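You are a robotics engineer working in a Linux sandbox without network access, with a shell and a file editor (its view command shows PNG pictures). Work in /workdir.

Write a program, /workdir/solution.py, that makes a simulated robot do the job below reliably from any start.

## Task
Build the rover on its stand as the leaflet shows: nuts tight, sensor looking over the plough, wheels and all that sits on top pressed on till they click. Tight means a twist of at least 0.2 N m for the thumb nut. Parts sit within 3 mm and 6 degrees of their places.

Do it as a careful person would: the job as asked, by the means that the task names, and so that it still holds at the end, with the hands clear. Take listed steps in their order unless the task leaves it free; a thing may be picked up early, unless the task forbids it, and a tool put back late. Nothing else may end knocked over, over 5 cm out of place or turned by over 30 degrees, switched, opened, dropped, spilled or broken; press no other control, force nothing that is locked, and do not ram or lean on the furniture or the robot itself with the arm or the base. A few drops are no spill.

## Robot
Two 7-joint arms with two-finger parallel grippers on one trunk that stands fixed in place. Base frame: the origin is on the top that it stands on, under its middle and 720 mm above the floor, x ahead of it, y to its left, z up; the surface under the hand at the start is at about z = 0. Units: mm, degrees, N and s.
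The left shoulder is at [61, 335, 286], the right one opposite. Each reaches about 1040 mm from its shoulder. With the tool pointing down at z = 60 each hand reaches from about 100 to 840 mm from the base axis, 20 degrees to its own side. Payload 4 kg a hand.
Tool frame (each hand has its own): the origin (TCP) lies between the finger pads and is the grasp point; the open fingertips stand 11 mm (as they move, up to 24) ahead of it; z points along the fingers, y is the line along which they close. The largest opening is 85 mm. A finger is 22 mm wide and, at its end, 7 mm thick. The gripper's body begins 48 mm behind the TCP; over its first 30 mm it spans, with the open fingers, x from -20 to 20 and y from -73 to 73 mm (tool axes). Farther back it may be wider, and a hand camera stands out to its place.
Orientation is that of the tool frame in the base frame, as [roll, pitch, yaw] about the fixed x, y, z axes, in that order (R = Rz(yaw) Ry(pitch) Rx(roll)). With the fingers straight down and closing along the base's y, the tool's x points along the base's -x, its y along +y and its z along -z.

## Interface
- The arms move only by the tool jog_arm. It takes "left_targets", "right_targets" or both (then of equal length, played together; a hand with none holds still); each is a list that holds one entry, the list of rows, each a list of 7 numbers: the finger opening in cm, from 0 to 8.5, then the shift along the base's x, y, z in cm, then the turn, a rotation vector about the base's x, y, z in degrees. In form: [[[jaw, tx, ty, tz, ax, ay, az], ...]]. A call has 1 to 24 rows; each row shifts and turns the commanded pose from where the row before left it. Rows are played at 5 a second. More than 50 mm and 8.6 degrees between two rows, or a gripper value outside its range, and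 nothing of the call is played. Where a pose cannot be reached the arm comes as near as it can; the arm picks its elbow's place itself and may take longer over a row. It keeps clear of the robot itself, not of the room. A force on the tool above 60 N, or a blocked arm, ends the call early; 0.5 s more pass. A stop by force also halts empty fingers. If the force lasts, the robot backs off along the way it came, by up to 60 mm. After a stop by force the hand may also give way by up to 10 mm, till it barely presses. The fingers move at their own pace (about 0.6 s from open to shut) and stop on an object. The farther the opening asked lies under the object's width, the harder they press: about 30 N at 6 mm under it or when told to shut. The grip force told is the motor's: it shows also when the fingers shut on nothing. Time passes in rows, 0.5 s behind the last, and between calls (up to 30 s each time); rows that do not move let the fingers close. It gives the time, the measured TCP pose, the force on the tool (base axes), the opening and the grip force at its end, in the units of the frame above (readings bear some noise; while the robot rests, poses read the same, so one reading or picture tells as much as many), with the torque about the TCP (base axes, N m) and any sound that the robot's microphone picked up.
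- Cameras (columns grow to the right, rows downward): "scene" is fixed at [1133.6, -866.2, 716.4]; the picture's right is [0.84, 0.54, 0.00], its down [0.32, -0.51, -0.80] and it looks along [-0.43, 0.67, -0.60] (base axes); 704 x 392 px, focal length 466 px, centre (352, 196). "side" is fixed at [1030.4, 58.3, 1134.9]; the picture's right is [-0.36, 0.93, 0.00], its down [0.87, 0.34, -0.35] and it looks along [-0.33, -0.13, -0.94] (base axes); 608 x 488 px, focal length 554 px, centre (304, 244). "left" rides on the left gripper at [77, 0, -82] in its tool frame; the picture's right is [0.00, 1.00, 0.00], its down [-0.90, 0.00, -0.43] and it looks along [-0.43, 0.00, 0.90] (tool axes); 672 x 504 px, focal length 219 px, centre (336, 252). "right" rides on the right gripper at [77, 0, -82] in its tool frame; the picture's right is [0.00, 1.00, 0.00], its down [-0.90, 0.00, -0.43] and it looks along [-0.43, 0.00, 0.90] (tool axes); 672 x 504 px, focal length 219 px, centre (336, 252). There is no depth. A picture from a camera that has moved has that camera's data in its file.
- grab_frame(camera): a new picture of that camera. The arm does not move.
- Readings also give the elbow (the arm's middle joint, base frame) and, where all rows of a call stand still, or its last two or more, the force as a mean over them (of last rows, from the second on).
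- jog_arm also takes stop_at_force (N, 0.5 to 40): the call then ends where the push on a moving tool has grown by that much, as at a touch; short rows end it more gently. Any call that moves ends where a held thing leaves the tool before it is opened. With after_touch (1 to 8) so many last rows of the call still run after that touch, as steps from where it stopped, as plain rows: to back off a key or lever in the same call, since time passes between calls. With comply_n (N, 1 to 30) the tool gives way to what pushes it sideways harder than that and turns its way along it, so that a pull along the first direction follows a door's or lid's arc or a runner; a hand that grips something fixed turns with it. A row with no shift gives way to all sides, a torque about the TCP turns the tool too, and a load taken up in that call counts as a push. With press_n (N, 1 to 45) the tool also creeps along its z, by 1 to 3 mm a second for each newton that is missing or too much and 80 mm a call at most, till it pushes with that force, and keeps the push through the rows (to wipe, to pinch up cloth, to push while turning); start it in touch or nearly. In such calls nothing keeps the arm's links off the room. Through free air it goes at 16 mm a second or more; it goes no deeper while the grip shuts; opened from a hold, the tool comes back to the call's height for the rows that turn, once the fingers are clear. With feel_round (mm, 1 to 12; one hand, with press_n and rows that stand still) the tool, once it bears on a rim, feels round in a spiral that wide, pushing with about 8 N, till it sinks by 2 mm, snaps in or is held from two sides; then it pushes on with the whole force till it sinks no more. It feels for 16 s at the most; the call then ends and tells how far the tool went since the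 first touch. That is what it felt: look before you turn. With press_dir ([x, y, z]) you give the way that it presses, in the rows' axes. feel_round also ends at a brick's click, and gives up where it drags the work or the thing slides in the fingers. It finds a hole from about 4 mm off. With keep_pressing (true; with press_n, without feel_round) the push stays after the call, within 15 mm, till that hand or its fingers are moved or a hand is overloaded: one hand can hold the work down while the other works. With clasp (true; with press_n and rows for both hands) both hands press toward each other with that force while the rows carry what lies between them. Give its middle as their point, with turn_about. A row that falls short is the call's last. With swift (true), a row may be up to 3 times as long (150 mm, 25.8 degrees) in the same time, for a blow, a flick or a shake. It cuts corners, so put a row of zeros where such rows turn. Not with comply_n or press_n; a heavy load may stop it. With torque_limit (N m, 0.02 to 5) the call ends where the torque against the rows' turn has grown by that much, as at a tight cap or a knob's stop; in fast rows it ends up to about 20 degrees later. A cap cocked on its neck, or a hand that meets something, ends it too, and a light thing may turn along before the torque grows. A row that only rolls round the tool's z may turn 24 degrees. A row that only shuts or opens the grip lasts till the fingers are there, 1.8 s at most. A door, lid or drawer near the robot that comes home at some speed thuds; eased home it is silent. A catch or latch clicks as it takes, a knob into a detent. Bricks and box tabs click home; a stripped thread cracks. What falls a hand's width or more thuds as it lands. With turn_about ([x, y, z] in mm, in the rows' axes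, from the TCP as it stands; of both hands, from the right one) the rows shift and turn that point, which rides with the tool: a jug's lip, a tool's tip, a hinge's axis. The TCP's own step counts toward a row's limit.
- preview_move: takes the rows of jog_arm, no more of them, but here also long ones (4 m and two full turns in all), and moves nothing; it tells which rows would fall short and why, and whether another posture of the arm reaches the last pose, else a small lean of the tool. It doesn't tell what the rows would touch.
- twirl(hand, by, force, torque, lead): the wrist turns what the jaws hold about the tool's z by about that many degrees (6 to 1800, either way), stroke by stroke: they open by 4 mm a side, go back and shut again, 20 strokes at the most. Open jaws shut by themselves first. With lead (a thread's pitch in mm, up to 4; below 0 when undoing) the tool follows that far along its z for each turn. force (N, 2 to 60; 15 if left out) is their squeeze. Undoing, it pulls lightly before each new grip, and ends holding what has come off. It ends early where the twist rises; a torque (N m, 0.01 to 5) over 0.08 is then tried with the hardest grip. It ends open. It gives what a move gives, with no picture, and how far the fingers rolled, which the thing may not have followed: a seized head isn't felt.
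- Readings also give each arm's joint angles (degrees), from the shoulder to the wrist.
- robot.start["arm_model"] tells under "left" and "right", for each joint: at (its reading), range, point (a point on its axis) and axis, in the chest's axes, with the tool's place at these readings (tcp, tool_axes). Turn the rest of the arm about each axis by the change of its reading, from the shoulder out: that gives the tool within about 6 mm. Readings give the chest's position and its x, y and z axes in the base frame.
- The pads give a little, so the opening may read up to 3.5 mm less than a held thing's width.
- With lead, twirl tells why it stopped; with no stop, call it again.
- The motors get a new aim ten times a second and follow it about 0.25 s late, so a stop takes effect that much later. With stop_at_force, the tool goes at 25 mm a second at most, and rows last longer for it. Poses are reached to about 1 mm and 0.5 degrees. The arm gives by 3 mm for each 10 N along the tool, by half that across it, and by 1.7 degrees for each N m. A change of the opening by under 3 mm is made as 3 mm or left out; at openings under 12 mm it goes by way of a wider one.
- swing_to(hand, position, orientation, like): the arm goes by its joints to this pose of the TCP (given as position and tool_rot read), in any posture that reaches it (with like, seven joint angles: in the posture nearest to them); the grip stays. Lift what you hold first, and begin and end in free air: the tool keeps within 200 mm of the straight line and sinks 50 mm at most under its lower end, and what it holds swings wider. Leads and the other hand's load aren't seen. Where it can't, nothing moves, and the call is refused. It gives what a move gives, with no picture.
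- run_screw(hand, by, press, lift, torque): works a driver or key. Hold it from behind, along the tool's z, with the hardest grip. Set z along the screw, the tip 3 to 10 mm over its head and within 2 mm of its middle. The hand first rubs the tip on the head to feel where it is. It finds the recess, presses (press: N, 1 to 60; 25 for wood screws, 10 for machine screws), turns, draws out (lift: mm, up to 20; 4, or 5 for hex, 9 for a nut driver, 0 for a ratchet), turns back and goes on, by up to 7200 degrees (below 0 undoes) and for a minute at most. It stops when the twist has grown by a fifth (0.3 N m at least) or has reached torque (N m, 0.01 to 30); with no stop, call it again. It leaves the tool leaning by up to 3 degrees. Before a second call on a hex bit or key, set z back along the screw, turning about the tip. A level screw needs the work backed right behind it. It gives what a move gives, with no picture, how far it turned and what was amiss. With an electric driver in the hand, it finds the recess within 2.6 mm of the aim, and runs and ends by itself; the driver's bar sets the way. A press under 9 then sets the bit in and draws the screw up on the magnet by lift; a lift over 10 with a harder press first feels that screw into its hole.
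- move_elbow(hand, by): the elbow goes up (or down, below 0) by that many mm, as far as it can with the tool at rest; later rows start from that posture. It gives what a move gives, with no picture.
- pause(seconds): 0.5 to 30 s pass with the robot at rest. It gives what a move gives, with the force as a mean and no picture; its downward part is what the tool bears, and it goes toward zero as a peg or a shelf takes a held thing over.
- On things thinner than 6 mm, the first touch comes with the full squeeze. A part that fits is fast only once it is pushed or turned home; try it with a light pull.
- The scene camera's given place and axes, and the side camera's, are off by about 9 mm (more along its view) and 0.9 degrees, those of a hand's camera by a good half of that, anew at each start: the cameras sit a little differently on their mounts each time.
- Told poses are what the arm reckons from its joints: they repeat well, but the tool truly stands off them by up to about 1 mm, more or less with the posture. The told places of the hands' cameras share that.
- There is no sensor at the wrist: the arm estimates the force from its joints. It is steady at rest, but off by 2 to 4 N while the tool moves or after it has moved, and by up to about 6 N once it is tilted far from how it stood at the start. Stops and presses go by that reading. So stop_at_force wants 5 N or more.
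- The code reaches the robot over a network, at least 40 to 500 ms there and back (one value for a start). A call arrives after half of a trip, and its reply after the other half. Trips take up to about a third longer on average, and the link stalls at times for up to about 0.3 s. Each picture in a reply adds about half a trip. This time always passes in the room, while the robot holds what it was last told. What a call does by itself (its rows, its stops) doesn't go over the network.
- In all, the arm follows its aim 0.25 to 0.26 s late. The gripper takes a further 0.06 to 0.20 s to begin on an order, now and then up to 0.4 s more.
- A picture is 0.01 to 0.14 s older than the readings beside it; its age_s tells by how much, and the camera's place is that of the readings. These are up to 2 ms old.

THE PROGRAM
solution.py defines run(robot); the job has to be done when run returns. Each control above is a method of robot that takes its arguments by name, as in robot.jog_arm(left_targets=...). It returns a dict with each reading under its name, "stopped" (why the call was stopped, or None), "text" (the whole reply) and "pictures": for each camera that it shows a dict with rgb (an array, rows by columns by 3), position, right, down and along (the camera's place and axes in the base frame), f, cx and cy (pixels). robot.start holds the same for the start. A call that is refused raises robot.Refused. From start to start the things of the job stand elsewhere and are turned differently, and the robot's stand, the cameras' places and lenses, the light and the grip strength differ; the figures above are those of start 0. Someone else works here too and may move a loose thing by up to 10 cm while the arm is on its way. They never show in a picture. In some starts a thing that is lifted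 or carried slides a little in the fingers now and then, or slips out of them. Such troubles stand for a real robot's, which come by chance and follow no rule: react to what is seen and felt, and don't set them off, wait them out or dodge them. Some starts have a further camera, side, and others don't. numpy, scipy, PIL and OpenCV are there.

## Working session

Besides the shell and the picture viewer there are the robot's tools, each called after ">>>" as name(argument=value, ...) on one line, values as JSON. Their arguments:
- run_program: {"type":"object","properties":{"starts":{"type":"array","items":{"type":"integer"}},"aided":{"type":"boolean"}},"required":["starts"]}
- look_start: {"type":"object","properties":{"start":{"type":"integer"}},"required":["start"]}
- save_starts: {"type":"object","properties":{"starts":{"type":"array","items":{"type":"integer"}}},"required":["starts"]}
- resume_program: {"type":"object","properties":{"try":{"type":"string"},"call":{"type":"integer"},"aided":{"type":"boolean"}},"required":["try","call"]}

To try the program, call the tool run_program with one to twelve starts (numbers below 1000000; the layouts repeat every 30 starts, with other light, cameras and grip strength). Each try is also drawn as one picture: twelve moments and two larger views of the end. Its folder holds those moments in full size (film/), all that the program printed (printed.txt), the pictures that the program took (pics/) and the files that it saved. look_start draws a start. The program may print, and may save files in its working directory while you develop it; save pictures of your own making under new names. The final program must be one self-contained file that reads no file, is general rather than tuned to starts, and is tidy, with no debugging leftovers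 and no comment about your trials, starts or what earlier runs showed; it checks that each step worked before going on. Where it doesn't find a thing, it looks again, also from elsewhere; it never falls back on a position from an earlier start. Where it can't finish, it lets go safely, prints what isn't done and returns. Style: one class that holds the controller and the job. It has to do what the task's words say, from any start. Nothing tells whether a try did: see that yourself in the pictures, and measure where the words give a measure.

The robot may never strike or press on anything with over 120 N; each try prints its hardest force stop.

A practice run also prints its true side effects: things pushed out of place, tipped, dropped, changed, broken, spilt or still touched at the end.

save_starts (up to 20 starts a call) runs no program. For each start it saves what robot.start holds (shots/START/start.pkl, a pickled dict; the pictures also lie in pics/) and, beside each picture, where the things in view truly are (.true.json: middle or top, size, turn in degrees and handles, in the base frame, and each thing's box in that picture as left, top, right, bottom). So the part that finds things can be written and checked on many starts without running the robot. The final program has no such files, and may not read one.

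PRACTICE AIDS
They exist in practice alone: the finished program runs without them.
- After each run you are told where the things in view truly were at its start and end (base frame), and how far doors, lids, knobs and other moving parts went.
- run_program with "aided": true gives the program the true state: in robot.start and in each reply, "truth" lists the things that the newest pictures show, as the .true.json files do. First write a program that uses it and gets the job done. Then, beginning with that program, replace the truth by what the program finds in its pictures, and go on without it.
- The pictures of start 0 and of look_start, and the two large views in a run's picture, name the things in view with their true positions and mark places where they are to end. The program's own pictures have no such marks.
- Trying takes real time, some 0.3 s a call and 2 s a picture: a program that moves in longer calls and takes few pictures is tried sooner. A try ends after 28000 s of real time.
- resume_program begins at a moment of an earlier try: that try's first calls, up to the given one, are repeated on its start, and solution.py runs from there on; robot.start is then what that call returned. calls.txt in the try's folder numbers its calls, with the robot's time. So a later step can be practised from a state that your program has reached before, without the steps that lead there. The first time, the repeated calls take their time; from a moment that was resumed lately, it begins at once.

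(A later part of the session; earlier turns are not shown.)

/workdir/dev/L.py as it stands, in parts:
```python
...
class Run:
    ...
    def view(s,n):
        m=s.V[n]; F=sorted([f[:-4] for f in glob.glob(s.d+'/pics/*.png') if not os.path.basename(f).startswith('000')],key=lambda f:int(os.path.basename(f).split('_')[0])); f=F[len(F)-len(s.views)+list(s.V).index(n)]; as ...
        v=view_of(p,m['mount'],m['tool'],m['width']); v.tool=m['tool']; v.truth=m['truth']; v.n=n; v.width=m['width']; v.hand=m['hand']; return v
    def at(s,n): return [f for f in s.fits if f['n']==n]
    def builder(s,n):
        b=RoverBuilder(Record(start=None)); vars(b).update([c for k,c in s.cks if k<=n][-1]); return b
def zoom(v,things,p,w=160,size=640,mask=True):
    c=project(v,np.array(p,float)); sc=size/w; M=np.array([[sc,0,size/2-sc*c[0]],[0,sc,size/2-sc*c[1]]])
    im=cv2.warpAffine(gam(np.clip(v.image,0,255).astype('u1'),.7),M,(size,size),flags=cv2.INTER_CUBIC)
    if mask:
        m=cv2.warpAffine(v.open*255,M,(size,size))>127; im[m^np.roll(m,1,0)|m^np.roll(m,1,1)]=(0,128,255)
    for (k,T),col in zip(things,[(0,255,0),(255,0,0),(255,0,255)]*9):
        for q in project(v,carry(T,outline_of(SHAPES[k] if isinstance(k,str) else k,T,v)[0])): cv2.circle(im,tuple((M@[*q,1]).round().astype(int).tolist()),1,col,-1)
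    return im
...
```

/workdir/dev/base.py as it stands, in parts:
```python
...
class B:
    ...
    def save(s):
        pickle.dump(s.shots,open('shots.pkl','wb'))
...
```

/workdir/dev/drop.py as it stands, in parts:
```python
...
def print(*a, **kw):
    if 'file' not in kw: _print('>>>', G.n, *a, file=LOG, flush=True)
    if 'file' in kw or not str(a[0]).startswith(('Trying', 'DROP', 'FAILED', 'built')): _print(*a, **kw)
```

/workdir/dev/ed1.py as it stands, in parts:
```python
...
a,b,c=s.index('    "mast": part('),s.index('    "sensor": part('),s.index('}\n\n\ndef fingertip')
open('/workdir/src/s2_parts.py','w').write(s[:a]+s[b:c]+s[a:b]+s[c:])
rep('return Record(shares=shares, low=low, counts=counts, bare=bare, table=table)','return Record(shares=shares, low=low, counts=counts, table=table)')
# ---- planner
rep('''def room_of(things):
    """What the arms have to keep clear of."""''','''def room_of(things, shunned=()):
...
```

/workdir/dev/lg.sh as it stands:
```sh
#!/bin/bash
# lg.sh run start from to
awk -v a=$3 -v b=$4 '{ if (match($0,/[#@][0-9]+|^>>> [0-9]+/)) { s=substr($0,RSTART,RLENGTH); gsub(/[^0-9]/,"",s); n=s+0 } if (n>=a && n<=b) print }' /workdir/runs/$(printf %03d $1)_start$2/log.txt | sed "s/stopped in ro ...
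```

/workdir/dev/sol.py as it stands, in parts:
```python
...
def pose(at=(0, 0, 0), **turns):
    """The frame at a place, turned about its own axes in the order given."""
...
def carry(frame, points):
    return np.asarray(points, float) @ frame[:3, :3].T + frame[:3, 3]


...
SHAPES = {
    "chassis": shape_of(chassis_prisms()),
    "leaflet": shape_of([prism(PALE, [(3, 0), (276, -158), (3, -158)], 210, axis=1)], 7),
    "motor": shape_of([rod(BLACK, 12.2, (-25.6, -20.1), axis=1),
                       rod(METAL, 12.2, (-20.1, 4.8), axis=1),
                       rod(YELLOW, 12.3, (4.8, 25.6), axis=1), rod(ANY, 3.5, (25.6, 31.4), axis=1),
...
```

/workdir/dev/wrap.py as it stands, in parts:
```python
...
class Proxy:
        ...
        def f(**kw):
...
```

>>> run_program(starts=[23,24,25,28,29,30,31])

```text
start 23: the program ran to its end; ended at 1605 s after 739 calls; force stops 0; side effects: none; picture: runs/019_start23/film.png
truly, at the start (base frame, mm): drive motor middle [798.0, -441.0, 16.0], turned -122.0 degrees; drive motor middle [747.0, -409.0, 16.0], turned -122.0 degrees; motor clamp middle [480.0, -191.0, 9.0], turned -98.0 degrees; drive motor middle [741.0, 143.0, 16.0], turned -73.0 degrees; drive motor middle [683.0, 126.0, 16.0], turned -73.0 degrees; motor clamp middle [599.0, 110.0, 9.0], turned 92.0 degrees; rover battery middle [620.0, -469.0, 13.0], turned 90.0 degrees; thumb nut middle [580.0, 7.0, 8.0], turned -50.0 degrees; thumb nut middle [514.0, 18.0, 8.0], turned -124.0 degrees; rover wheel middle [664.0, -367.0, 33.0], turned 89.0 degrees; rover wheel middle [796.0, -39.0, 33.0], turned 70.0 degrees; rover wheel middle [570.0, -366.0, 33.0], turned 89.0 degrees; rover wheel middle [708.0, -6.0, 33.0],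 turned 70.0 degrees; deck middle [444.0, -475.0, 8.0], turned 146.0 degrees; controller middle [838.0, 122.0, 12.0], turned 63.0 degrees; plough middle [385.0, 205.0, 17.0], turned -152.0 degrees
truly, at the end (base frame, mm): drive motor middle [579.0, -191.0, 42.0], turned 0.0 degrees; drive motor middle [702.0, -192.0, 42.0], turned 1.0 degrees; motor clamp middle [579.0, -150.0, 54.0], turned -90.0 degrees; drive motor middle [703.0, -109.0, 42.0], turned -180.0 degrees; drive motor middle [579.0, -109.0, 42.0], turned -58.0 degrees; motor clamp middle [702.0, -151.0, 54.0], turned 90.0 degrees; rover battery middle [640.0, -151.0, 43.0], turned 90.0 degrees; thumb nut middle [579.0, -150.0, 70.0], turned -113.0 degrees; thumb nut middle [703.0, -151.0, 70.0], turned -161.0 degrees; rover wheel middle [702.0, -224.0, 42.0], turned -1.0 degrees; rover wheel middle [703.0, -76.0, 42.0], turned -180.0 degrees; rover wheel middle [578.0, -224.0, 42.0], turned 0.0 degrees; rover wheel middle [580.0, -76.0, 42.0], turned 179.0 degrees; deck middle [641.0, -150.0, 74.0], turned -90.0 degrees; controller middle [641.0, -150.0, 84.0], turned 90.0 degrees; plough middle [751.0, -151.0, 37.0], turned 90.0 degrees
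Trying again: the controller needs another grip to be pressed home.
Trying again: the sensor isn't where it was.
The rover is built.
built 18 t 1605.4 real 1733 cpu 97 MB 418

start 24: the program ran to its end; ended at 1654 s after 651 calls; force stops 0; side effects: none; picture: runs/019_start24/film.png
truly, at the start (base frame, mm): drive motor middle [681.0, -116.0, 16.0], turned -117.0 degrees; drive motor middle [628.0, -88.0, 16.0], turned -117.0 degrees; motor clamp middle [813.0, -95.0, 9.0], turned 38.0 degrees; drive motor middle [609.0, 451.0, 16.0], turned -99.0 degrees; drive motor middle [550.0, 461.0, 16.0], turned -99.0 degrees; motor clamp middle [390.0, 530.0, 9.0], turned 118.0 degrees; rover battery middle [508.0, -142.0, 13.0], turned -154.0 degrees; thumb nut middle [682.0, -191.0, 8.0], turned 8.0 degrees; thumb nut middle [554.0, 357.0, 8.0], turned -135.0 degrees; rover wheel middle [695.0, 49.0, 33.0], turned 84.0 degrees; rover wheel middle [744.0, 374.0, 33.0], turned 91.0 degrees; rover wheel middle [601.0, 58.0, 33.0], turned 84.0 degrees; rover wheel middle [650.0, 373.0, 33.0], turned 91.0 degrees; deck middle [385.0, -109.0, 8.0], turned -113.0 degrees; controller middle [788.0, 623.0, 12.0], turned -26.0 degrees; plough middle [508.0, 688.0, 17.0], turned -27.0 degrees
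truly, at the end (base frame, mm): drive motor middle [654.0, 161.0, 42.0], turned 1.0 degrees; drive motor middle [530.0, 158.0, 42.0], turned 94.0 degrees; motor clamp middle [653.0, 202.0, 54.0], turned 91.0 degrees; drive motor middle [528.0, 241.0, 42.0], turned 89.0 degrees; drive motor middle [653.0, 243.0, 42.0], turned 38.0 degrees; motor clamp middle [529.0, 199.0, 54.0], turned 91.0 degrees; rover battery middle [592.0, 201.0, 43.0], turned -89.0 degrees; thumb nut middle [653.0, 202.0, 70.0], turned 103.0 degrees; thumb nut middle [529.0, 199.0, 70.0], turned 171.0 degrees; rover wheel middle [530.0, 125.0, 42.0], turned 1.0 degrees; rover wheel middle [527.0, 274.0, 42.0], turned -179.0 degrees; rover wheel middle [655.0, 128.0, 42.0], turned -179.0 degrees; rover wheel middle [652.0, 276.0, 42.0], turned 1.0 degrees; deck middle [591.0, 200.0, 74.0], turned -89.0 degrees; controller middle [591.0, 200.0, 84.0], turned -89.0 degrees; plough middle [701.0, 202.0, 37.0], turned 91.0 degrees
Trying again: the fingers missed the clamp.
Trying again: the sensor slipped out of the fingers.
Trying again: the left hand met something on its way.
Stopped: the sensor slipped out of the fingers.
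Not mounted: 1 x sensor, 1 x mast.
built 16 t 1654.3 real 1697 cpu 101 MB 417

start 25: the program ran to its end; ended at 1985 s after 913 calls; force stops 0; side effects: none; picture: runs/019_start25/film.png
truly, at the start (base frame, mm): drive motor middle [727.0, -415.0, 16.0], turned -82.0 degrees; drive motor middle [667.0, -423.0, 16.0], turned -82.0 degrees; motor clamp middle [828.0, -155.0, 9.0], turned 62.0 degrees; drive motor middle [633.0, 115.0, 16.0], turned -78.0 degrees; drive motor middle [574.0, 103.0, 16.0], turned -78.0 degrees; motor clamp middle [765.0, -30.0, 9.0], turned -115.0 degrees; rover battery middle [756.0, -566.0, 13.0], turned 54.0 degrees; thumb nut middle [846.0, -418.0, 8.0], turned -157.0 degrees; thumb nut middle [512.0, -327.0, 8.0], turned -26.0 degrees; rover wheel middle [645.0, -257.0, 33.0], turned 95.0 degrees; rover wheel middle [670.0, 5.0, 33.0], turned 91.0 degrees; rover wheel middle [551.0, -266.0, 33.0], turned 95.0 degrees; rover wheel middle [576.0, 3.0, 33.0], turned 91.0 degrees; deck middle [485.0, -451.0, 8.0], turned 109.0 degrees; controller middle [758.0, 115.0, 12.0], turned -79.0 degrees; plough middle [453.0, 71.0, 20.0], turned 59.0 degrees
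truly, at the end (base frame, mm): drive motor middle [528.0, -190.0, 42.0], turned 172.0 degrees; drive motor middle [653.0, -192.0, 42.0], turned 43.0 degrees; motor clamp middle [653.0, -150.0, 54.0], turned 89.0 degrees; drive motor middle [530.0, -107.0, 42.0], turned 130.0 degrees; drive motor middle [653.0, -109.0, 42.0], turned 102.0 degrees; motor clamp middle [529.0, -149.0, 54.0], turned -90.0 degrees; rover battery middle [591.0, -149.0, 43.0], turned 89.0 degrees; thumb nut middle [653.0, -150.0, 70.0], turned -120.0 degrees; thumb nut middle [529.0, -149.0, 70.0], turned -52.0 degrees; rover wheel middle [652.0, -225.0, 42.0], turned 180.0 degrees; rover wheel middle [653.0, -76.0, 42.0], turned 180.0 degrees; rover wheel middle [528.0, -223.0, 42.0], turned 179.0 degrees; rover wheel middle [530.0, -74.0, 42.0], turned -1.0 degrees; deck middle [591.0, -150.0, 74.0], turned 89.0 degrees; controller middle [591.0, -150.0, 84.0], turned -91.0 degrees; plough middle [701.0, -151.0, 37.0], turned 89.0 degrees
Trying again: the wheel doesn't go into its seat.
Trying again: the sensor needs another grip to be pressed home.
Trying again: the sensor isn't where it was.
The rover is built.
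built 18 t 1985.1 real 2179 cpu 103 MB 460

start 28: the program ran to its end; ended at 2750 s after 1282 calls; force stops 0; side effects: none; picture: runs/019_start28/film.png
truly, at the start (base frame, mm): drive motor middle [673.0, -395.0, 16.0], turned -61.0 degrees; drive motor middle [620.0, -424.0, 16.0], turned -61.0 degrees; motor clamp middle [484.0, -451.0, 9.0], turned 53.0 degrees; drive motor middle [759.0, 127.0, 16.0], turned -110.0 degrees; drive motor middle [703.0, 148.0, 16.0], turned -110.0 degrees; motor clamp middle [572.0, -13.0, 9.0], turned 31.0 degrees; rover battery middle [778.0, -404.0, 13.0], turned 171.0 degrees; thumb nut middle [862.0, -213.0, 8.0], turned 112.0 degrees; thumb nut middle [488.0, 8.0, 8.0], turned -23.0 degrees; rover wheel middle [776.0, -311.0, 33.0], turned 84.0 degrees; rover wheel middle [765.0, -5.0, 33.0], turned 72.0 degrees; rover wheel middle [682.0, -302.0, 33.0], turned 84.0 degrees; rover wheel middle [676.0, 23.0, 33.0], turned 72.0 degrees; deck middle [626.0, -619.0, 8.0], turned 124.0 degrees; controller middle [838.0, -128.0, 12.0], turned -61.0 degrees; plough middle [427.0, 238.0, 17.0], turned -105.0 degrees
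truly, at the end (base frame, mm): drive motor middle [703.0, -192.0, 42.0], turned 67.0 degrees; drive motor middle [579.0, -191.0, 42.0], turned 110.0 degrees; motor clamp middle [579.0, -150.0, 54.0], turned 88.0 degrees; drive motor middle [704.0, -108.0, 42.0], turned 61.0 degrees; drive motor middle [580.0, -108.0, 42.0], turned 140.0 degrees; motor clamp middle [704.0, -150.0, 54.0], turned 90.0 degrees; rover battery middle [642.0, -149.0, 43.0], turned -90.0 degrees; thumb nut middle [703.0, -150.0, 70.0], turned 175.0 degrees; thumb nut middle [579.0, -149.0, 70.0], turned -76.0 degrees; rover wheel middle [703.0, -225.0, 42.0], turned 0.0 degrees; rover wheel middle [579.0, -224.0, 42.0], turned 0.0 degrees; rover wheel middle [580.0, -76.0, 42.0], turned 180.0 degrees; rover wheel middle [704.0, -76.0, 42.0], turned 0.0 degrees; deck middle [641.0, -150.0, 74.0], turned 90.0 degrees; controller middle [641.0, -150.0, 84.0], turned -91.0 degrees; plough middle [752.0, -150.0, 37.0], turned 90.0 degrees
Trying again: the motor has slid in the fingers.
Trying again: the wheel doesn't go into its seat.
Trying again: the wheel doesn't go into its seat.
Trying again: the wheel doesn't go into its seat.
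Trying again: the wheel doesn't go into its seat.
Trying again: the wheel doesn't go into its seat.
Trying again: the wheel doesn't go into its seat.
Trying again: the wheel doesn't go into its seat.
Trying again: the wheel doesn't go into its seat.
Trying again: the wheel doesn't go into its seat.
Trying again: the wheel isn't where it was.
Trying again: the sensor isn't where it was.
The rover is built.
built 18 t 2750.2 real 2987 cpu 151 MB 690

start 29: the program ran to its end; ended at 1451 s after 673 calls; force stops 0; side effects: none; picture: runs/019_start29/film.png
truly, at the start (base frame, mm): drive motor middle [682.0, -401.0, 16.0], turned -91.0 degrees; drive motor middle [622.0, -401.0, 16.0], turned -91.0 degrees; motor clamp middle [636.0, -550.0, 9.0], turned 169.0 degrees; drive motor middle [752.0, 135.0, 16.0], turned -81.0 degrees; drive motor middle [693.0, 126.0, 16.0], turned -81.0 degrees; motor clamp middle [857.0, 82.0, 9.0], turned -32.0 degrees; rover battery middle [779.0, -409.0, 13.0], turned -110.0 degrees; thumb nut middle [515.0, -259.0, 8.0], turned -101.0 degrees; thumb nut middle [518.0, -319.0, 8.0], turned 79.0 degrees; rover wheel middle [843.0, -247.0, 33.0], turned 91.0 degrees; rover wheel middle [625.0, -11.0, 33.0], turned 92.0 degrees; rover wheel middle [749.0, -248.0, 33.0], turned 91.0 degrees; rover wheel middle [531.0, -14.0, 33.0], turned 92.0 degrees; deck middle [430.0, -415.0, 8.0], turned 176.0 degrees; controller middle [750.0, 24.0, 12.0], turned -22.0 degrees; plough middle [471.0, 222.0, 17.0], turned -146.0 degrees
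truly, at the end (base frame, mm): drive motor middle [703.0, -191.0, 42.0], turned -78.0 degrees; drive motor middle [580.0, -191.0, 42.0], turned 96.0 degrees; motor clamp middle [580.0, -149.0, 54.0], turned -90.0 degrees; drive motor middle [704.0, -107.0, 42.0], turned 180.0 degrees; drive motor middle [580.0, -108.0, 42.0], turned -74.0 degrees; motor clamp middle [704.0, -150.0, 54.0], turned -90.0 degrees; rover battery middle [642.0, -149.0, 43.0], turned -90.0 degrees; thumb nut middle [580.0, -149.0, 70.0], turned -102.0 degrees; thumb nut middle [704.0, -150.0, 70.0], turned 74.0 degrees; rover wheel middle [704.0, -75.0, 42.0], turned 180.0 degrees; rover wheel middle [580.0, -76.0, 42.0], turned -1.0 degrees; rover wheel middle [580.0, -224.0, 42.0], turned 0.0 degrees; rover wheel middle [703.0, -223.0, 42.0], turned 176.0 degrees; deck middle [642.0, -149.0, 74.0], turned -90.0 degrees; controller middle [642.0, -149.0, 84.0], turned -90.0 degrees; plough middle [752.0, -150.0, 37.0], turned 90.0 degrees
The rover is built.
built 18 t 1451.3 real 1655 cpu 89 MB 483

start 30: the program ran to its end; ended at 1684 s after 711 calls; force stops 0; side effects: none; picture: runs/019_start30/film.png
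truly, at the start (base frame, mm): drive motor middle [676.0, -426.0, 16.0], turned -91.0 degrees; drive motor middle [616.0, -424.0, 16.0], turned -91.0 degrees; motor clamp middle [557.0, -326.0, 9.0], turned -8.0 degrees; drive motor middle [749.0, 113.0, 16.0], turned -95.0 degrees; drive motor middle [690.0, 118.0, 16.0], turned -95.0 degrees; motor clamp middle [598.0, 101.0, 9.0], turned -171.0 degrees; rover battery middle [625.0, -567.0, 13.0], turned 72.0 degrees; thumb nut middle [587.0, -259.0, 8.0], turned -123.0 degrees; thumb nut middle [580.0, -46.0, 8.0], turned 69.0 degrees; rover wheel middle [795.0, -345.0, 33.0], turned 88.0 degrees; rover wheel middle [747.0, 2.0, 33.0], turned 95.0 degrees; rover wheel middle [701.0, -343.0, 33.0], turned 88.0 degrees; rover wheel middle [653.0, -6.0, 33.0], turned 95.0 degrees; deck middle [458.0, -431.0, 8.0], turned -161.0 degrees; controller middle [847.0, -53.0, 12.0], turned 21.0 degrees; plough middle [471.0, 300.0, 14.0], turned -40.0 degrees
truly, at the end (base frame, mm): drive motor middle [702.0, -191.0, 42.0], turned 18.0 degrees; drive motor middle [579.0, -191.0, 42.0], turned 29.0 degrees; motor clamp middle [578.0, -149.0, 54.0], turned 89.0 degrees; drive motor middle [703.0, -108.0, 42.0], turned 161.0 degrees; drive motor middle [578.0, -108.0, 42.0], turned 156.0 degrees; motor clamp middle [702.0, -150.0, 54.0], turned 90.0 degrees; rover battery middle [641.0, -150.0, 43.0], turned 90.0 degrees; thumb nut middle [703.0, -150.0, 70.0], turned -149.0 degrees; thumb nut middle [579.0, -149.0, 70.0], turned 41.0 degrees; rover wheel middle [579.0, -223.0, 42.0], turned 0.0 degrees; rover wheel middle [703.0, -75.0, 42.0], turned 180.0 degrees; rover wheel middle [702.0, -224.0, 42.0], turned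 0.0 degrees; rover wheel middle [579.0, -75.0, 42.0], turned -1.0 degrees; deck middle [641.0, -150.0, 74.0], turned -90.0 degrees; controller middle [641.0, -150.0, 84.0], turned -90.0 degrees; plough middle [751.0, -150.0, 37.0], turned 90.0 degrees
Trying again: the fingers missed the nut.
Trying again: the sensor isn't where it was.
The rover is built.
built 18 t 1683.6 real 1708 cpu 106 MB 418

start 31: the program ran to its end; ended at 1473 s after 635 calls; force stops 0; side effects: none; picture: runs/019_start31/film.png
truly, at the start (base frame, mm): drive motor middle [814.0, -441.0, 16.0], turned -85.0 degrees; drive motor middle [754.0, -446.0, 16.0], turned -85.0 degrees; motor clamp middle [507.0, -333.0, 9.0], turned -162.0 degrees; drive motor middle [713.0, 87.0, 16.0], turned -93.0 degrees; drive motor middle [653.0, 90.0, 16.0], turned -93.0 degrees; motor clamp middle [454.0, -87.0, 9.0], turned -170.0 degrees; rover battery middle [762.0, -615.0, 13.0], turned -97.0 degrees; thumb nut middle [425.0, -396.0, 8.0], turned -157.0 degrees; thumb nut middle [436.0, -198.0, 8.0], turned -114.0 degrees; rover wheel middle [756.0, -353.0, 33.0], turned 81.0 degrees; rover wheel middle [666.0, -9.0, 33.0], turned 92.0 degrees; rover wheel middle [663.0, -339.0, 33.0], turned 81.0 degrees; rover wheel middle [572.0, -11.0, 33.0], turned 92.0 degrees; deck middle [533.0, -595.0, 8.0], turned 43.0 degrees; controller middle [812.0, 62.0, 12.0], turned 100.0 degrees; plough middle [437.0, 197.0, 17.0], turned 75.0 degrees
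truly, at the end (base frame, mm): drive motor middle [652.0, -242.0, 42.0], turned -1.0 degrees; drive motor middle [529.0, -240.0, 42.0], turned -1.0 degrees; motor clamp middle [529.0, -199.0, 54.0], turned -91.0 degrees; drive motor middle [653.0, -159.0, 42.0], turned 180.0 degrees; drive motor middle [529.0, -158.0, 42.0], turned 7.0 degrees; motor clamp middle [653.0, -200.0, 54.0], turned 89.0 degrees; rover battery middle [591.0, -200.0, 43.0], turned -91.0 degrees; thumb nut middle [653.0, -200.0, 70.0], turned 142.0 degrees; thumb nut middle [529.0, -199.0, 70.0], turned -140.0 degrees; rover wheel middle [528.0, -273.0, 42.0], turned -1.0 degrees; rover wheel middle [653.0, -126.0, 42.0], turned 180.0 degrees; rover wheel middle [652.0, -274.0, 42.0], turned 1.0 degrees; rover wheel middle [530.0, -125.0, 42.0], turned 178.0 degrees; deck middle [591.0, -199.0, 74.0], turned 89.0 degrees; controller middle [591.0, -199.0, 84.0], turned 89.0 degrees; plough middle [701.0, -201.0, 37.0], turned 89.0 degrees
The rover is built.
built 18 t 1472.5 real 1684 cpu 82 MB 417
```

```bash
cd /workdir; python dev/sum.py 19
```

```text
== 019_start23 | 24mot | 52mot | 84mot | 111mot 30/0 f | 139cla | 166cla | 192nut slid#207tttt | 225nut low#240tttt | 259whe.........*. | 295whe.......*. | 329whe......*. | 363whe 19/12........*. | 399bat f | 427dec.......*. | 460con 24/24 f................... slid#503 f.....................
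  538 controller needs another grip to be pressed home. | 539con......*. | 573plo>T 0/34 | 594plo 41/24....*. | 628sen>T 12/45
  632 sensor isn't where it was. {R0 v4 sensor 0.54 [672 321 18] r0+57} | 643sen>T 0/57 | 664sen 54/3 f.....*. | 700mas f*
  739 The rover is built.
  739 built 18 t 1605.4 real 1733 cpu 97 MB 418
== 019_start24 | 24mot | 52mot | 80mot | 106mot | 133cla | 160cla 24/24
  172 fingers missed the clamp. {R0 v4 clamp 0.65 [797 0 9] r0+0} | 183cla 24/24 | 210nut low#225tttt | 245nut>T | 266nuttttt | 302whe.......*. | 336whe.......*. | 370whe f......*. | 405whe f......*. | 440bat f | 468dec.....*. | 500con 24/24 slid#514.....*. | 529plo REF slid#556....*. | 572sen>T 12/35 STOP#586
  586 sensor slipped. {R1 v4 sensor? 0.55 [527 53 9] r1+0} {R2 v4 sensor 0.53 [528 52 11] r1+0} | 607sen>T | 627sen>T 54/46 REF STOP#646<thud>
  646 left hand met something on its way.
  647 Stopped: the sensor slipped.
  649 Not mounted: 1 x sensor, 1 x mast.
  649 built 16 t 1654.3 real 1697 cpu 101 MB 417
== 019_start25 | 24mot | 71mot | 118mot | 149mot | 176cla | 202cla>T 24/24 slid#217 | 222cla | 250nut low#265tttt | 285nut>D 24/24 P P {R0 v4 nut 0.73 [ 846 -416 8] r0+0} | 304nut>T 24/24 | 323nut ftttt | 360whe STOP#377 f.......*. | 396whe.......*. | 431whe f......*. | 463whe................... f................. f.................
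  565 wheel doesn't go into its seat. | 574whe......*. | 607bat 24/24 | 633dec...*. | 662con........*. | 698plo....*. | 730sen 47/8 slid#746 low#749 f.................... slid#781 f.................. slid#805
  807 sensor needs another grip to be pressed home. | 808sen 12/31
  811 sensor isn't where it was. {R1 v4 sensor 0.46 [ 690 -149 61] r0+6} | 821sen>T slid#835 | 840sen 40/17 f.....*. | 874mas f*
  913 The rover is built.
  913 built 18 t 1985.1 real 2179 cpu 103 MB 460
== 019_start28 | 24mot | 71mot | 98mot | 126mot 28/24 f slid#171
  174 motor has slid in the fingers. | 182mot | 210cla f | 237cla | 264nut low#278tttt | 298nut>T 24/24 low#313 | 318nut low#333 ftttt | 354whe f f f
  403 wheel doesn't go into its seat. | 412whe f f f
  462 wheel doesn't go into its seat. | 471whe.........*. | 508whe f f f
  558 wheel doesn't go into its seat. | 567whe f f f
  617 wheel doesn't go into its seat. | 626whe f f f
  676 wheel doesn't go into its seat. | 685whe 12/19 f f f
  737 wheel doesn't go into its seat. | 746whe f f f
  796 wheel doesn't go into its seat. | 805whe 12/19 f f f
  857 wheel doesn't go into its seat. | 866whe 12/19 f f f
  917 wheel doesn't go into its seat. | 926whe 12/19
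  931 wheel isn't where it was. {R0 v4 wheel 0.62 [476 41 29] r0+0} | 941whe f.....*. | 974whe........*. | 1009whe 19/12.......*. | 1043bat | 1070dec....*. | 1101con 24/24 slid#1115......*. | 1133plo>T 0/34 | 1154plo 41/24.....*. | 1189sen>T
  1193 sensor isn't where it was. {R1 v4 sensor 0.60 [784 217 17] r0+57} | 1203sen 33/33 slid#1221 f........*. | 1239mas f.....*.
  1282 The rover is built.
  1282 built 18 t 2750.2 real 2987 cpu 151 MB 690
== 019_start29 | 24mot | 51mot | 95mot | 123mot 30/0 | 151cla | 175cla>T 24/24 slid#191 | 197cla | 226nut ftttt | 262nuttttt | 296whe.......*. | 331whe.......*. | 366whe slid#381........*. | 401whe REF......*. | 445bat f | 473dec......*. | 506con 24/24.........*. | 543plo>T 0/34 | 563plo 41/24.....*. | 598sen slid#614 f......*. | 633mas f*
  672 The rover is built.
  672 built 18 t 1451.3 real 1655 cpu 89 MB 483
== 019_start30 | 24mot f | 67mot | 94mot | 130mot 19/12 f | 167cla | 193cla | 218nut slid#231tttt | 251nut
  262 fingers missed the nut. {R0 v4 nut 0.76 [ 658 -290 8] r0+0} | 273nut low#288 low#291tttt | 308whe.........*. | 344whe......*. | 377whe.......*. | 411whe.......*. | 445bat f | 472dec......*. | 504con 24/24.......*. | 538plo>T 30/34 | 559plo 41/24 f.....*. | 594sen>T 54/3
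  598 sensor isn't where it was. {R1 v4 sensor 0.52 [851 68 18] r0+57} | 608sen>T 33/45 {R2 v4 sensor 0.55 [600 68 8] r0+3} | 638sen 47/7 f.....*. | 672mas f*
  711 The rover is built.
  711 built 18 t 1683.6 real 1708 cpu 106 MB 418
== 019_start31 | 24mot | 52mot | 80mot f | 126mot 19/12 | 153cla | 180cla | 207nuttttt | 241nut low#255 low#258 low#263tttt | 275whe........*. | 310whe slid#326 f...*. | 342whe........*. | 378whe.....*. | 410bat 24/24 slid#425 | 437dec....*. | 467con 24/24 f.........*. | 505plo.....*. | 538sen>T 24/33 slid#554 | 560sen 40/17 f........*. | 595mas f...*.
  635 The rover is built.
  635 built 18 t 1472.5 real 1684 cpu 82 MB 417
```

```bash
cd /workdir; bash dev/lg.sh 19 28 24 209 140 | grep -v "^rover" | head -48; bash dev/lg.sh 19 28 354 975 140 | grep "^[@#]" | cut -c1-125 | sed 's/{press_n: 12, feel_round: 3}/feel/' | awk 'NR<17 || NR>56'
```

```text
@24 t40.6 motor: motor from [ 668.1 -386.    16.8] to [ 703.5 -181.9   42.3] right cost 3 lean 0/0 w25 open 41/35 r0+0 SEAT
approach #27 motor 0.60 [-0.9 -0.6 0|0 0 1.0] 
ld #39 motor 0.57 [-0.6 -0.4 -0.2|0 -1.0 -0.1] 
ld #42 motor 0.62 [0.3 -0.2 0|0 -0.1 0.1] 
#46 t100.1 {stop: 6} off [-1.4 -1.2 14.1|0.1 0 -0.1] F [-0.3, -1.5, 0.2] w 24.4  force
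#50 t104.6 {stop: 6} off [-1.1 -1.4 15.3|0.1 0 0.3] F [-0.8, -1.0, 3.6] w 24.4  force
#54 t109.0 {stop: 6} off [-1.2 0.5 18.0|-0.1 0.3 0.3] F [-1.0, -1.1, 2.3] w 24.4  force
#58 t113.6 {stop: 6} off [-1.1 -3.3 15.2|-0.1 0.3 -0.1] F [-0.1, -0.9, 1.5] w 24.4  force
#62 t118.0 {stop: 6} off [-1.0 1.2 17.9|0.3 0.1 -0.1] F [0.9, -1.2, 0.5] w 24.4  force
#66 t124.7 {stop: 6} off [-1.4 -0.8 0.5|-0.3 0 -0.1] F [0.1, 0.9, 2.5] w 24.4  force
ld #67 motor 0.48 [-0.3 0 0|0 0.1 -0.2] 
is_seated #71 motor 0.54 [-0.1 0.1 0.4|-0.2 0 0.2] 
@71 t128.8 motor: motor from [ 614.9 -415.7   16.6] to [ 579.5 -181.9   42.3] right cost 3 lean 0/0 w25 open 41/35 r0+0 SEAT
approach #74 motor 0.53 [-0.2 -0.3 0|0 0 0.5] 
ld #86 motor 0.61 [-1.5 -0.8 -0.2|0 -0.3 0] 
ld #89 motor 0.64 [-0.7 0 0|0 -0.2 -0.1] 
#93 t161.4 {stop: 6} off [-0.9 -1.4 0.4|0 -0.2 0.2] F [-0.6, 0.4, 2.7] w 24.4  force
ld #94 motor 0.46 [0.3 0.3 0|0 -0.1 0] 
is_seated #98 motor 0.54 [0.5 0.2 -0.1|-0.5 0 0] 
@98 t165.9 motor: motor from [700.6 139.   16.6] to [ 579.5 -117.5   42.3] left cost 4 lean 0/0 w25 open 41/35 r0+0 SEAT
approach #102 motor 0.63 [-0.4 0.1 0|0 0 0] 
ld #114 motor 0.68 [-1.0 0 -0.2|0 -0.1 0] 
ld #117 motor 0.66 [-0.4 -0.2 -0.1|0 0 0.1] 
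ld #122 motor 0.59 [0.6 0.4 0|0 0.1 0] 
is_seated #126 motor 0.62 [0.1 -0.6 0.2|0.8 0 -0.2] 
@126 t205.1 motor: motor from [756.8 118.2  16.5] to [ 703.5 -117.5   42.3] right cost 23 lean 28/24 w25 open 41/41 r0+0 SEAT
approach #130 motor 0.39 [-3.9 -0.3 0|0 0 -0.4] 
ld #142 motor 0.49 [-0.9 -0.3 -0.2|0 0.1 0.1] 
ld #145 motor 0.51 [0.3 -0.6 -0.1|0.1 -0.1 -0.3] 
#149 t238.7 {stop: 6} off [-0.8 -0.4 15.0|0 0.2 0.2] F [-2.1, -1.9, 0.8] w 24.8  force
#153 t243.5 {stop: 6} off [-1.2 1.0 14.7|-0.3 -0.1 0.2] F [-0.6, -1.4, 1.2] w 24.8  force
#157 t247.8 {stop: 6} off [-0.7 -2.2 19.0|-0.1 -0.2 0.1] F [-1.8, -1.5, 1.5] w 24.8  force
#161 t252.4 {stop: 6} off [-1.4 2.0 14.7|-0.1 0.2 0.2] F [-1.4, -1.8, 2.4] w 24.8  force
#165 t256.5 {stop: 6} off [-1.2 -2.9 18.5|-0.5 -0.1 -0.3] F [-1.0, -1.2, 0.6] w 24.8  force
#169 t261.3 {stop: 6} off [-1.3 0.3 14.9|0 0.2 -0.2] F [-1.2, -1.0, 1.3] w 24.8  force
#170 t264.1 {press_n: 12, feel_round: 3} off [-0.9 -0.5 9.2|1.3 -0.4 1.1] F [-1.1, -0.8, 1.2] w 24.8  it sank and bears  
ld #171 motor 0.29 [-0.5 0.2 0|0.1 0.7 -0.2] 
ld #174 motor 0.57 [0 -0.2 -0.1|0 0 0] 
>>> 174 Trying again: the motor has slid in the fingers.
ld #177 motor 0.54 [0 0.6 0.2|0 0.7 0] 
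@182 t281.6 motor: motor from [600.  100.1  12.2] to [ 703.5 -117.5   42.3] right cost 4 lean 0/0 w25 open 41/35 r0+0 SEAT
approach #186 motor 0.69 [1.6 1.0 0|0.1 0 -0.1] 
ld #198 motor 0.66 [-0.8 0 -0.3|0 -0.6 0] 
ld #201 motor 0.65 [0.3 -0.3 -0.1|0 0.2 0] 
#205 t318.8 {stop: 6} off [0.5 -0.3 0.7|0 0.1 0.6] F [-1.7, -0.3, 1.7] w 24.8  force
ld #206 motor 0.54 [0.7 0.6 0|0 0.4 0] 
@354 t915.3 wheel: wheel from [ 681.7 -301.8   32.5] to [579.4 -75.8  42.3] right cost 6 lean 0/0 w57.6 open 74/74 r0+0 SEAT
#375 t947.4 {stop: 6} off [1.1 14.2 0.7|0.2 0 -0.8] F [0, 0.6, -0.8] w 57.6  force
#376 t964.6 feel off [-0.4 13.2 -3.1|0.7 0.1 -0.8] F [-2.7, 6.7, 0.8] w 57.6 None  
#387 t974.2 {stop: 6} off [-2.2 13.4 0.3|-0.1 0 1.4] F [-0.7, -0.1, 0.2] w 57.6  force
#388 t991.4 feel off [-3.3 13.0 -2.3|0.3 -0.1 1.6] F [-3.8, 7.5, 0.8] w 57.6 None  
#399 t1001.1 {stop: 6} off [-2.1 13.5 0.6|-0.2 -0.1 0.9] F [0.3, 1.2, -0.4] w 57.6  force
#400 t1018.3 feel off [-3.1 13.2 -3.8|0.3 -0.9 1.4] F [-2.0, 7.0, 0.8] w 57.6 None  
@412 t1034.2 wheel: wheel from [480.   29.8  28.6] to [579.4 -75.8  42.3] right cost 6 lean 0/0 w57.6 open 74/74 r0+0 SEAT
#434 t1070.5 {stop: 6} off [-2.7 12.1 -0.4|0.1 0.1 1.2] F [0.9, -0.2, -0.1] w 57.6  force
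#435 t1087.6 feel off [-4.0 12.3 -3.4|0.6 0.3 1.3] F [-2.8, 8.3, 3.2] w 57.6 None  
#446 t1096.5 {stop: 6} off [-1.9 12.1 0.6|0 0.4 0.9] F [1.3, 1.1, -0.4] w 57.6  force
#447 t1113.7 feel off [-2.7 12.2 -3.0|0.4 0 1.2] F [-2.7, 7.6, -0.4] w 57.6 None  
#458 t1122.6 {stop: 6} off [-1.9 11.9 -0.1|-0.3 0 1.2] F [0.5, 0.5, -0.4] w 57.6  force
#459 t1139.8 feel off [-2.5 11.9 -3.7|0.1 -0.1 1.4] F [-1.9, 7.5, 0.8] w 57.6 None  
#469 t1154.6 {stop: 5} off [-98.8 106.1 -13.0|-0.2 0.3 44.9] F [0.4, -0.7, 1.8] w 57.6  force
@471 t1157.4 wheel: wheel from [ 776.2 -310.6   33.4] to [ 703.5 -223.6   42.3] right cost 8 lean 15/0 w57.6 open 74/74 r0+0 
#830 t1909.1 feel off [2.8 13.6 2.5|1.4 0.7 -0.5] F [0.6, 7.4, -1.6] w 57.6 None  
#841 t1918.4 {stop: 6} off [0.3 13.5 0.2|0.3 0.1 0.5] F [-0.8, 2.2, -0.2] w 57.6  force
#842 t1935.6 feel off [0.4 13.3 -2.6|0.4 -0.1 0.5] F [-4.2, 9.4, 1.2] w 57.6 None  
#853 t1944.9 {stop: 6} off [0.2 13.6 0.1|0 -0.1 0.4] F [-1.1, 0.9, -0.2] w 57.6  force
#854 t1962.1 feel off [-1.3 13.2 -3.6|0.4 1.0 0.5] F [-2.3, 9.8, 3.2] w 57.6 None  
#864 t1991.5 {stop: 5} off [-98.7 106.3 -13.5|-11.9 11.9 89.3] F [-0.3, -0.3, 2.5] w 57.6  force
@866 t1994.2 wheel: wheel from [480.5  30.3  28.6] to [ 579.5 -223.6   42.3] right cost 10 lean 12/19 w57.6 open 74/74 r0+0 S
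#889 t2035.2 {stop: 6} off [-0.4 -17.7 -0.6|-0.2 0 0.6] F [0.9, -3.7, -0.9] w 57.6  force
#890 t2052.3 feel off [2.9 -16.4 2.0|-0.9 0.1 0.3] F [-1.2, -9.0, 1.8] w 57.6 None  
#901 t2061.0 {stop: 6} off [-2.2 -16.3 -0.2|0.2 0 -0.7] F [2.0, -3.1, -0.7] w 57.6  force
#902 t2078.2 feel off [-1.8 -16.0 -3.5|0 -0.6 -0.8] F [4.0, -8.4, -1.2] w 57.6 None  
#913 t2087.1 {stop: 6} off [-2.7 -16.3 0.3|-0.2 0.1 -0.9] F [0.2, -1.7, -1.5] w 57.6  force
#914 t2104.3 feel off [-3.1 -15.9 -3.4|-0.5 -0.4 -1.1] F [-0.1, -8.2, 0.7] w 57.6 None  
@926 t2123.5 wheel: wheel from [480.4  30.7  28.6] to [ 579.5 -223.6   42.3] left cost 10 lean 12/19 w57.6 open 74/74 r0+0 SE
@941 t2156.0 wheel: wheel from [475.3  40.3  29.4] to [579.4 -75.8  42.3] left cost 10 lean 0/15 w57.6 open 74/74 r0+0 SEAT
#963 t2203.8 {stop: 6} off [2.0 6.1 0.4|0.2 0 -0.7] F [1.1, 1.2, 2.0] w 57.6  force
#964 t2221.2 feel off [-0.4 -0.1 1.9|0.5 -0.8 0.8] F [-2.7, 8.4, -3.6] w 57.6 None  
@974 t2231.6 wheel: wheel from [676.8  24.2  32.8] to [703.4 -75.8  42.3] right cost 12 lean 12/12 w57.6 open 74/74 r0+0 SEAT
```

```bash
cd /workdir/dev; cat > v2.py <<'E'
from L import *
# v2.py run n[:w] ... : zoom on fits
R=Run(sys.argv[1]); ims=[]
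for a in sys.argv[2:]:
    n,*w=map(int,a.split(':')); v=R.view(n); F=[f for f in R.at(n) if f['kind']!='chassis']; f=max(F,key=lambda f:f['match'])
    c=carry(f['pose'],SHAPES[f['kind']].middle)
    ims.append(np.vstack([zoom(v,[],c,(w or [200])[0],330,False),zoom(v,[(f['kind'],f['pose'])],c,(w or [200])[0],330,False)]))
Image.fromarray(np.hstack(ims)).save('/workdir/tmp/a.jpg',quality=88)
E
bash lg.sh 19 28 354 374; bash lg.sh 19 28 926 962 | grep -v rover; python v2.py 019_start28 357 372:300 931 960:300
```

```text
is_seated #354 nut 0.59 [-0.1 0.1 -0.2|0.1 -0.2 0] 
@354 t915.3 wheel: wheel from [ 681.7 -301.8   32.5] to [579.4 -75.8  42.3] right cost 6 lean 0/0 w57.6 open 74/74 r0+0 SEAT
approach #357 wheel 0.60 [0.6 0.4 0|-0.1 0 0] 
ld #368 wheel 0.63 [-0.9 -0.1 0|0 0.3 -0.1] 
rover #368 0.59 [-0.1 -0.7 0|0.1 0 -0.9]
ld #371 wheel 0.51 [-0.1 0 0|0 -0.2 0] 
rover #371 0.51 [-0.3 -1.0 -0.1|0.1 0 -0.9]
@926 t2123.5 wheel: wheel from [480.4  30.7  28.6] to [ 579.5 -223.6   42.3] left cost 10 lean 12/19 w57.6 open 74/74 r0+0 SEAT
approach #931 wheel 0.25 [-0.3 5.2 0|0.1 -0.1 2.0] 
>>> 931 Trying again: the wheel isnt where it was.
review #941 R0 v4 5s: wheel 0.62 [476  41  29] r0+0
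@941 t2156.0 wheel: wheel from [475.3  40.3  29.4] to [579.4 -75.8  42.3] left cost 10 lean 0/15 w57.6 open 74/74 r0+0 SEAT
approach #944 wheel 0.73 [0 -0.1 0|-0.1 0.1 -0.1] 
ld #956 wheel 0.60 [0 -0.4 0.1|0 0.3 0] 
ld #959 wheel 0.60 [-0.1 0.2 0.2|0 0 0] Traceback (most recent call last):
  File "/workdir/dev/v2.py", line 5, in <module>
    n,*w=map(int,a.split(':')); v=R.view(n); F=[f for f in R.at(n) if f['kind']!='chassis']; f=max(F,key=lambda f:f['match'])
                                  ~~~~~~^^^
  File "/workdir/dev/L.py", line 34, in view
    m=s.V[n]; F=sorted([f[:-4] for f in glob.glob(s.d+'/pics/*.png') if not os.path.basename(f).startswith('000')],key=lambda f:int(os.path.basename(f).split('_')[0])); f=F[len(F)-len(s.views)+list(s.V).index(n)]; assert f.endswith(m['hand']); p=json.load(open(f+'.json')); p['rgb']=np.array(Image.open(f+'.png').convert('RGB'))
      ~~~^^^
KeyError: 372
```

View /workdir/tmp/a.jpg

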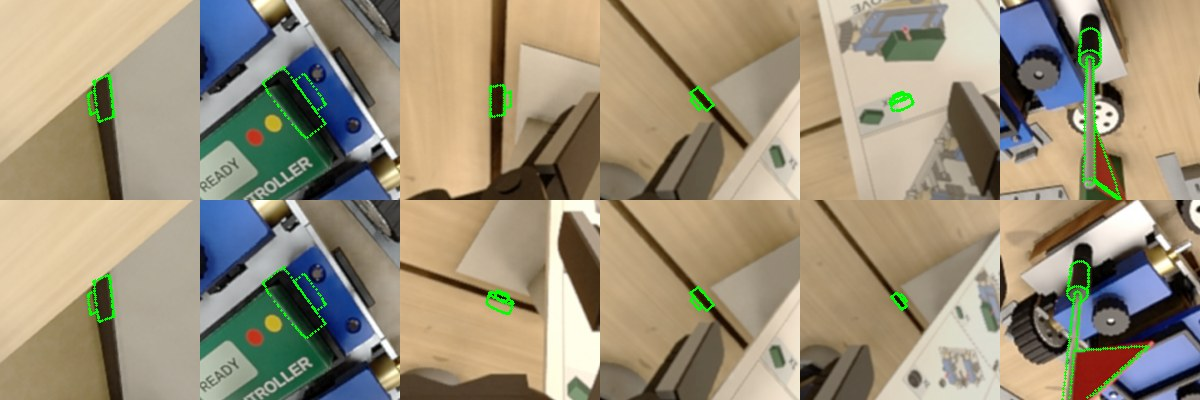

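```bash
cd /workdir/dev; python v2.py 019_start28 357:150 371:300 931:150 959:300; cat > t24.py <<'E'
from L import *
for s in (23,24,25,28,29,30,31):
    R=Run(f'019_start{s}'); b=R.builder(R.cks[0][0])
    print(s,[(tuple(t.pose[:2,3].round().astype(int).tolist()),round(float(np.degrees(np.arctan2(t.pose[1,1],t.pose[0,1])))),round(float(t.match),2)) for t in b.loose if t.kind=='wheel'])
E
python t24.py
```

```text
23 [((707, -6), 70, 0.66), ((795, -38), 70, 0.65), ((664, -366), -90, 0.6), ((570, -365), -91, 0.56)]
24 [((744, 374), 90, 0.66), ((694, 48), -96, 0.65), ((650, 373), 91, 0.65), ((600, 58), -96, 0.65)]
25 [((671, 4), 91, 0.64), ((577, 3), 91, 0.64), ((646, -258), -85, 0.57), ((552, -266), -86, 0.56)]
28 [((677, 24), 72, 0.66), ((682, -302), 85, 0.57), ((766, -5), 72, 0.56), ((776, -311), -96, 0.49)]
29 [((531, -14), 92, 0.64), ((626, -12), 92, 0.63), ((749, -250), -89, 0.6), ((843, -247), -89, 0.58)]
30 [((653, -6), 94, 0.6), ((747, 2), 94, 0.56), ((700, -342), -92, 0.52), ((794, -345), -93, 0.52)]
31 [((573, -11), 92, 0.71), ((667, -8), 92, 0.68), ((664, -338), -98, 0.62), ((756, -352), -99, 0.6)]
```

View /workdir/tmp/a.jpg

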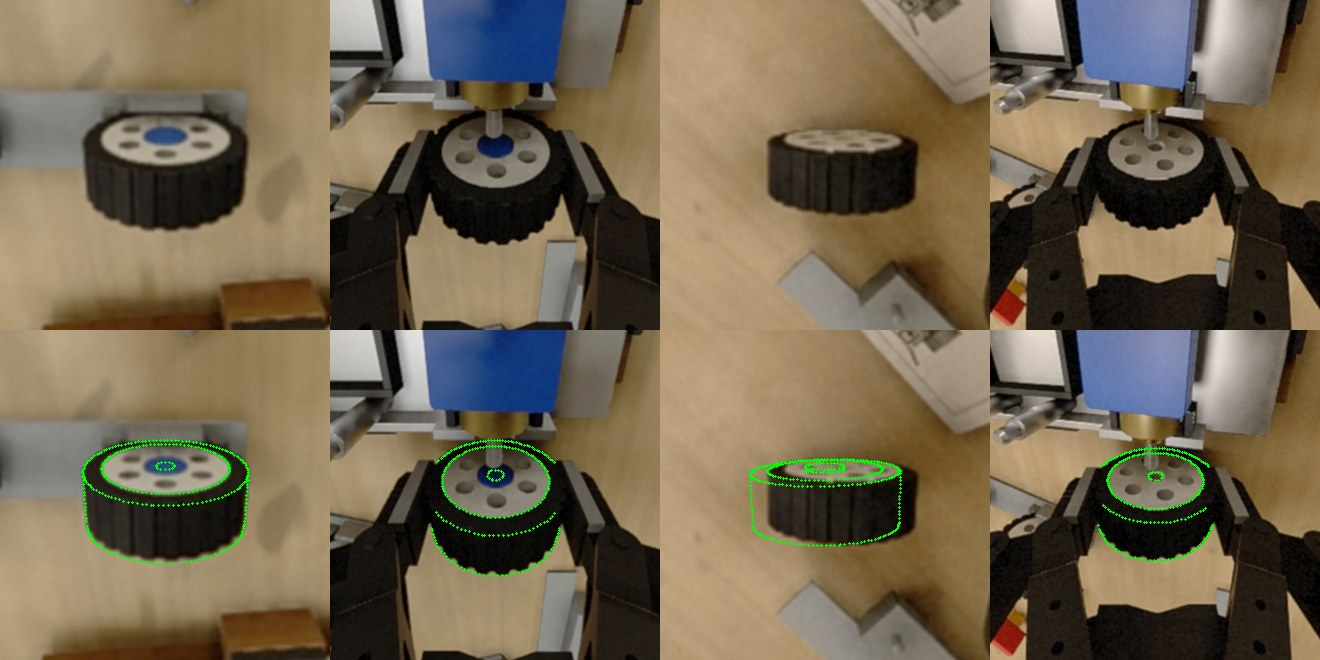

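```bash
cd /workdir; cat dev/leaf.py | cut -c1-200; ls tmp | head -40; ls -la tmp/*leaf* 2>/dev/null
```

```text
from u import *
from scipy.optimize import least_squares
S=pickle.load(open('S27.pkl','rb')); L=[s for s in S if s['tag']=='leaf']
sift=cv2.SIFT_create(); F=[sift.detectAndCompute(s['rgb'][:280],None) for s in L]; P=[]
for i in (0,1,2,4,5,6):
    for m,n in cv2.BFMatcher().knnMatch(F[i][1],F[i+1][1],k=2):
        if m.distance<.6*n.distance:
            X,e=tri((L[i],F[i][0][m.queryIdx].pt),(L[i+1],F[i+1][0][m.trainIdx].pt))
            if e<.5 and X[2]>15: P.append(X)
P=np.array(P)
x=least_squares(lambda x:P[:,0]-x[0]+P[:,2]/np.tan(np.radians(x[1]))-x[2]/100*P[:,1],[370,60,0],loss='cauchy').x; print(x)
def pl(s,x,res,a0=-350,a1=10,b0=-410,b1=30):
    t=np.radians(x[1]); a=np.array([np.cos(t),0,-np.sin(t)]); b=np.array([x[2]/100,1,0])
    return plane(s,np.array([x[0],0,0])+a*a0+b*b0,a,b,int((a1-a0)/res),int((b1-b0)/res),res)
ims=np.array([pl(s,x,.26) for s in L]); out=np.zeros_like(ims[0]); H,W=out.shape[:2]
rs=[0,int(200/.26),int(290/.26),H]
for r in range(3):
    for k in range(4): out[rs[r]:rs[r+1],k*W//4:(k+1)*W//4]=ims[r*4+k][rs[r]:rs[r+1],k*W//4:(k+1)*W//4]
sheet([out],1)
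a.jpg
leaflet.jpg
m0.jpg
m1.jpg
m2.jpg
m3.jpg
m4.jpg
pdrop.txt
resume.txt
src_run15
src_run18
-rw-r--r-- 1 agent agent 381605 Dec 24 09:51 tmp/leaflet.jpg
```

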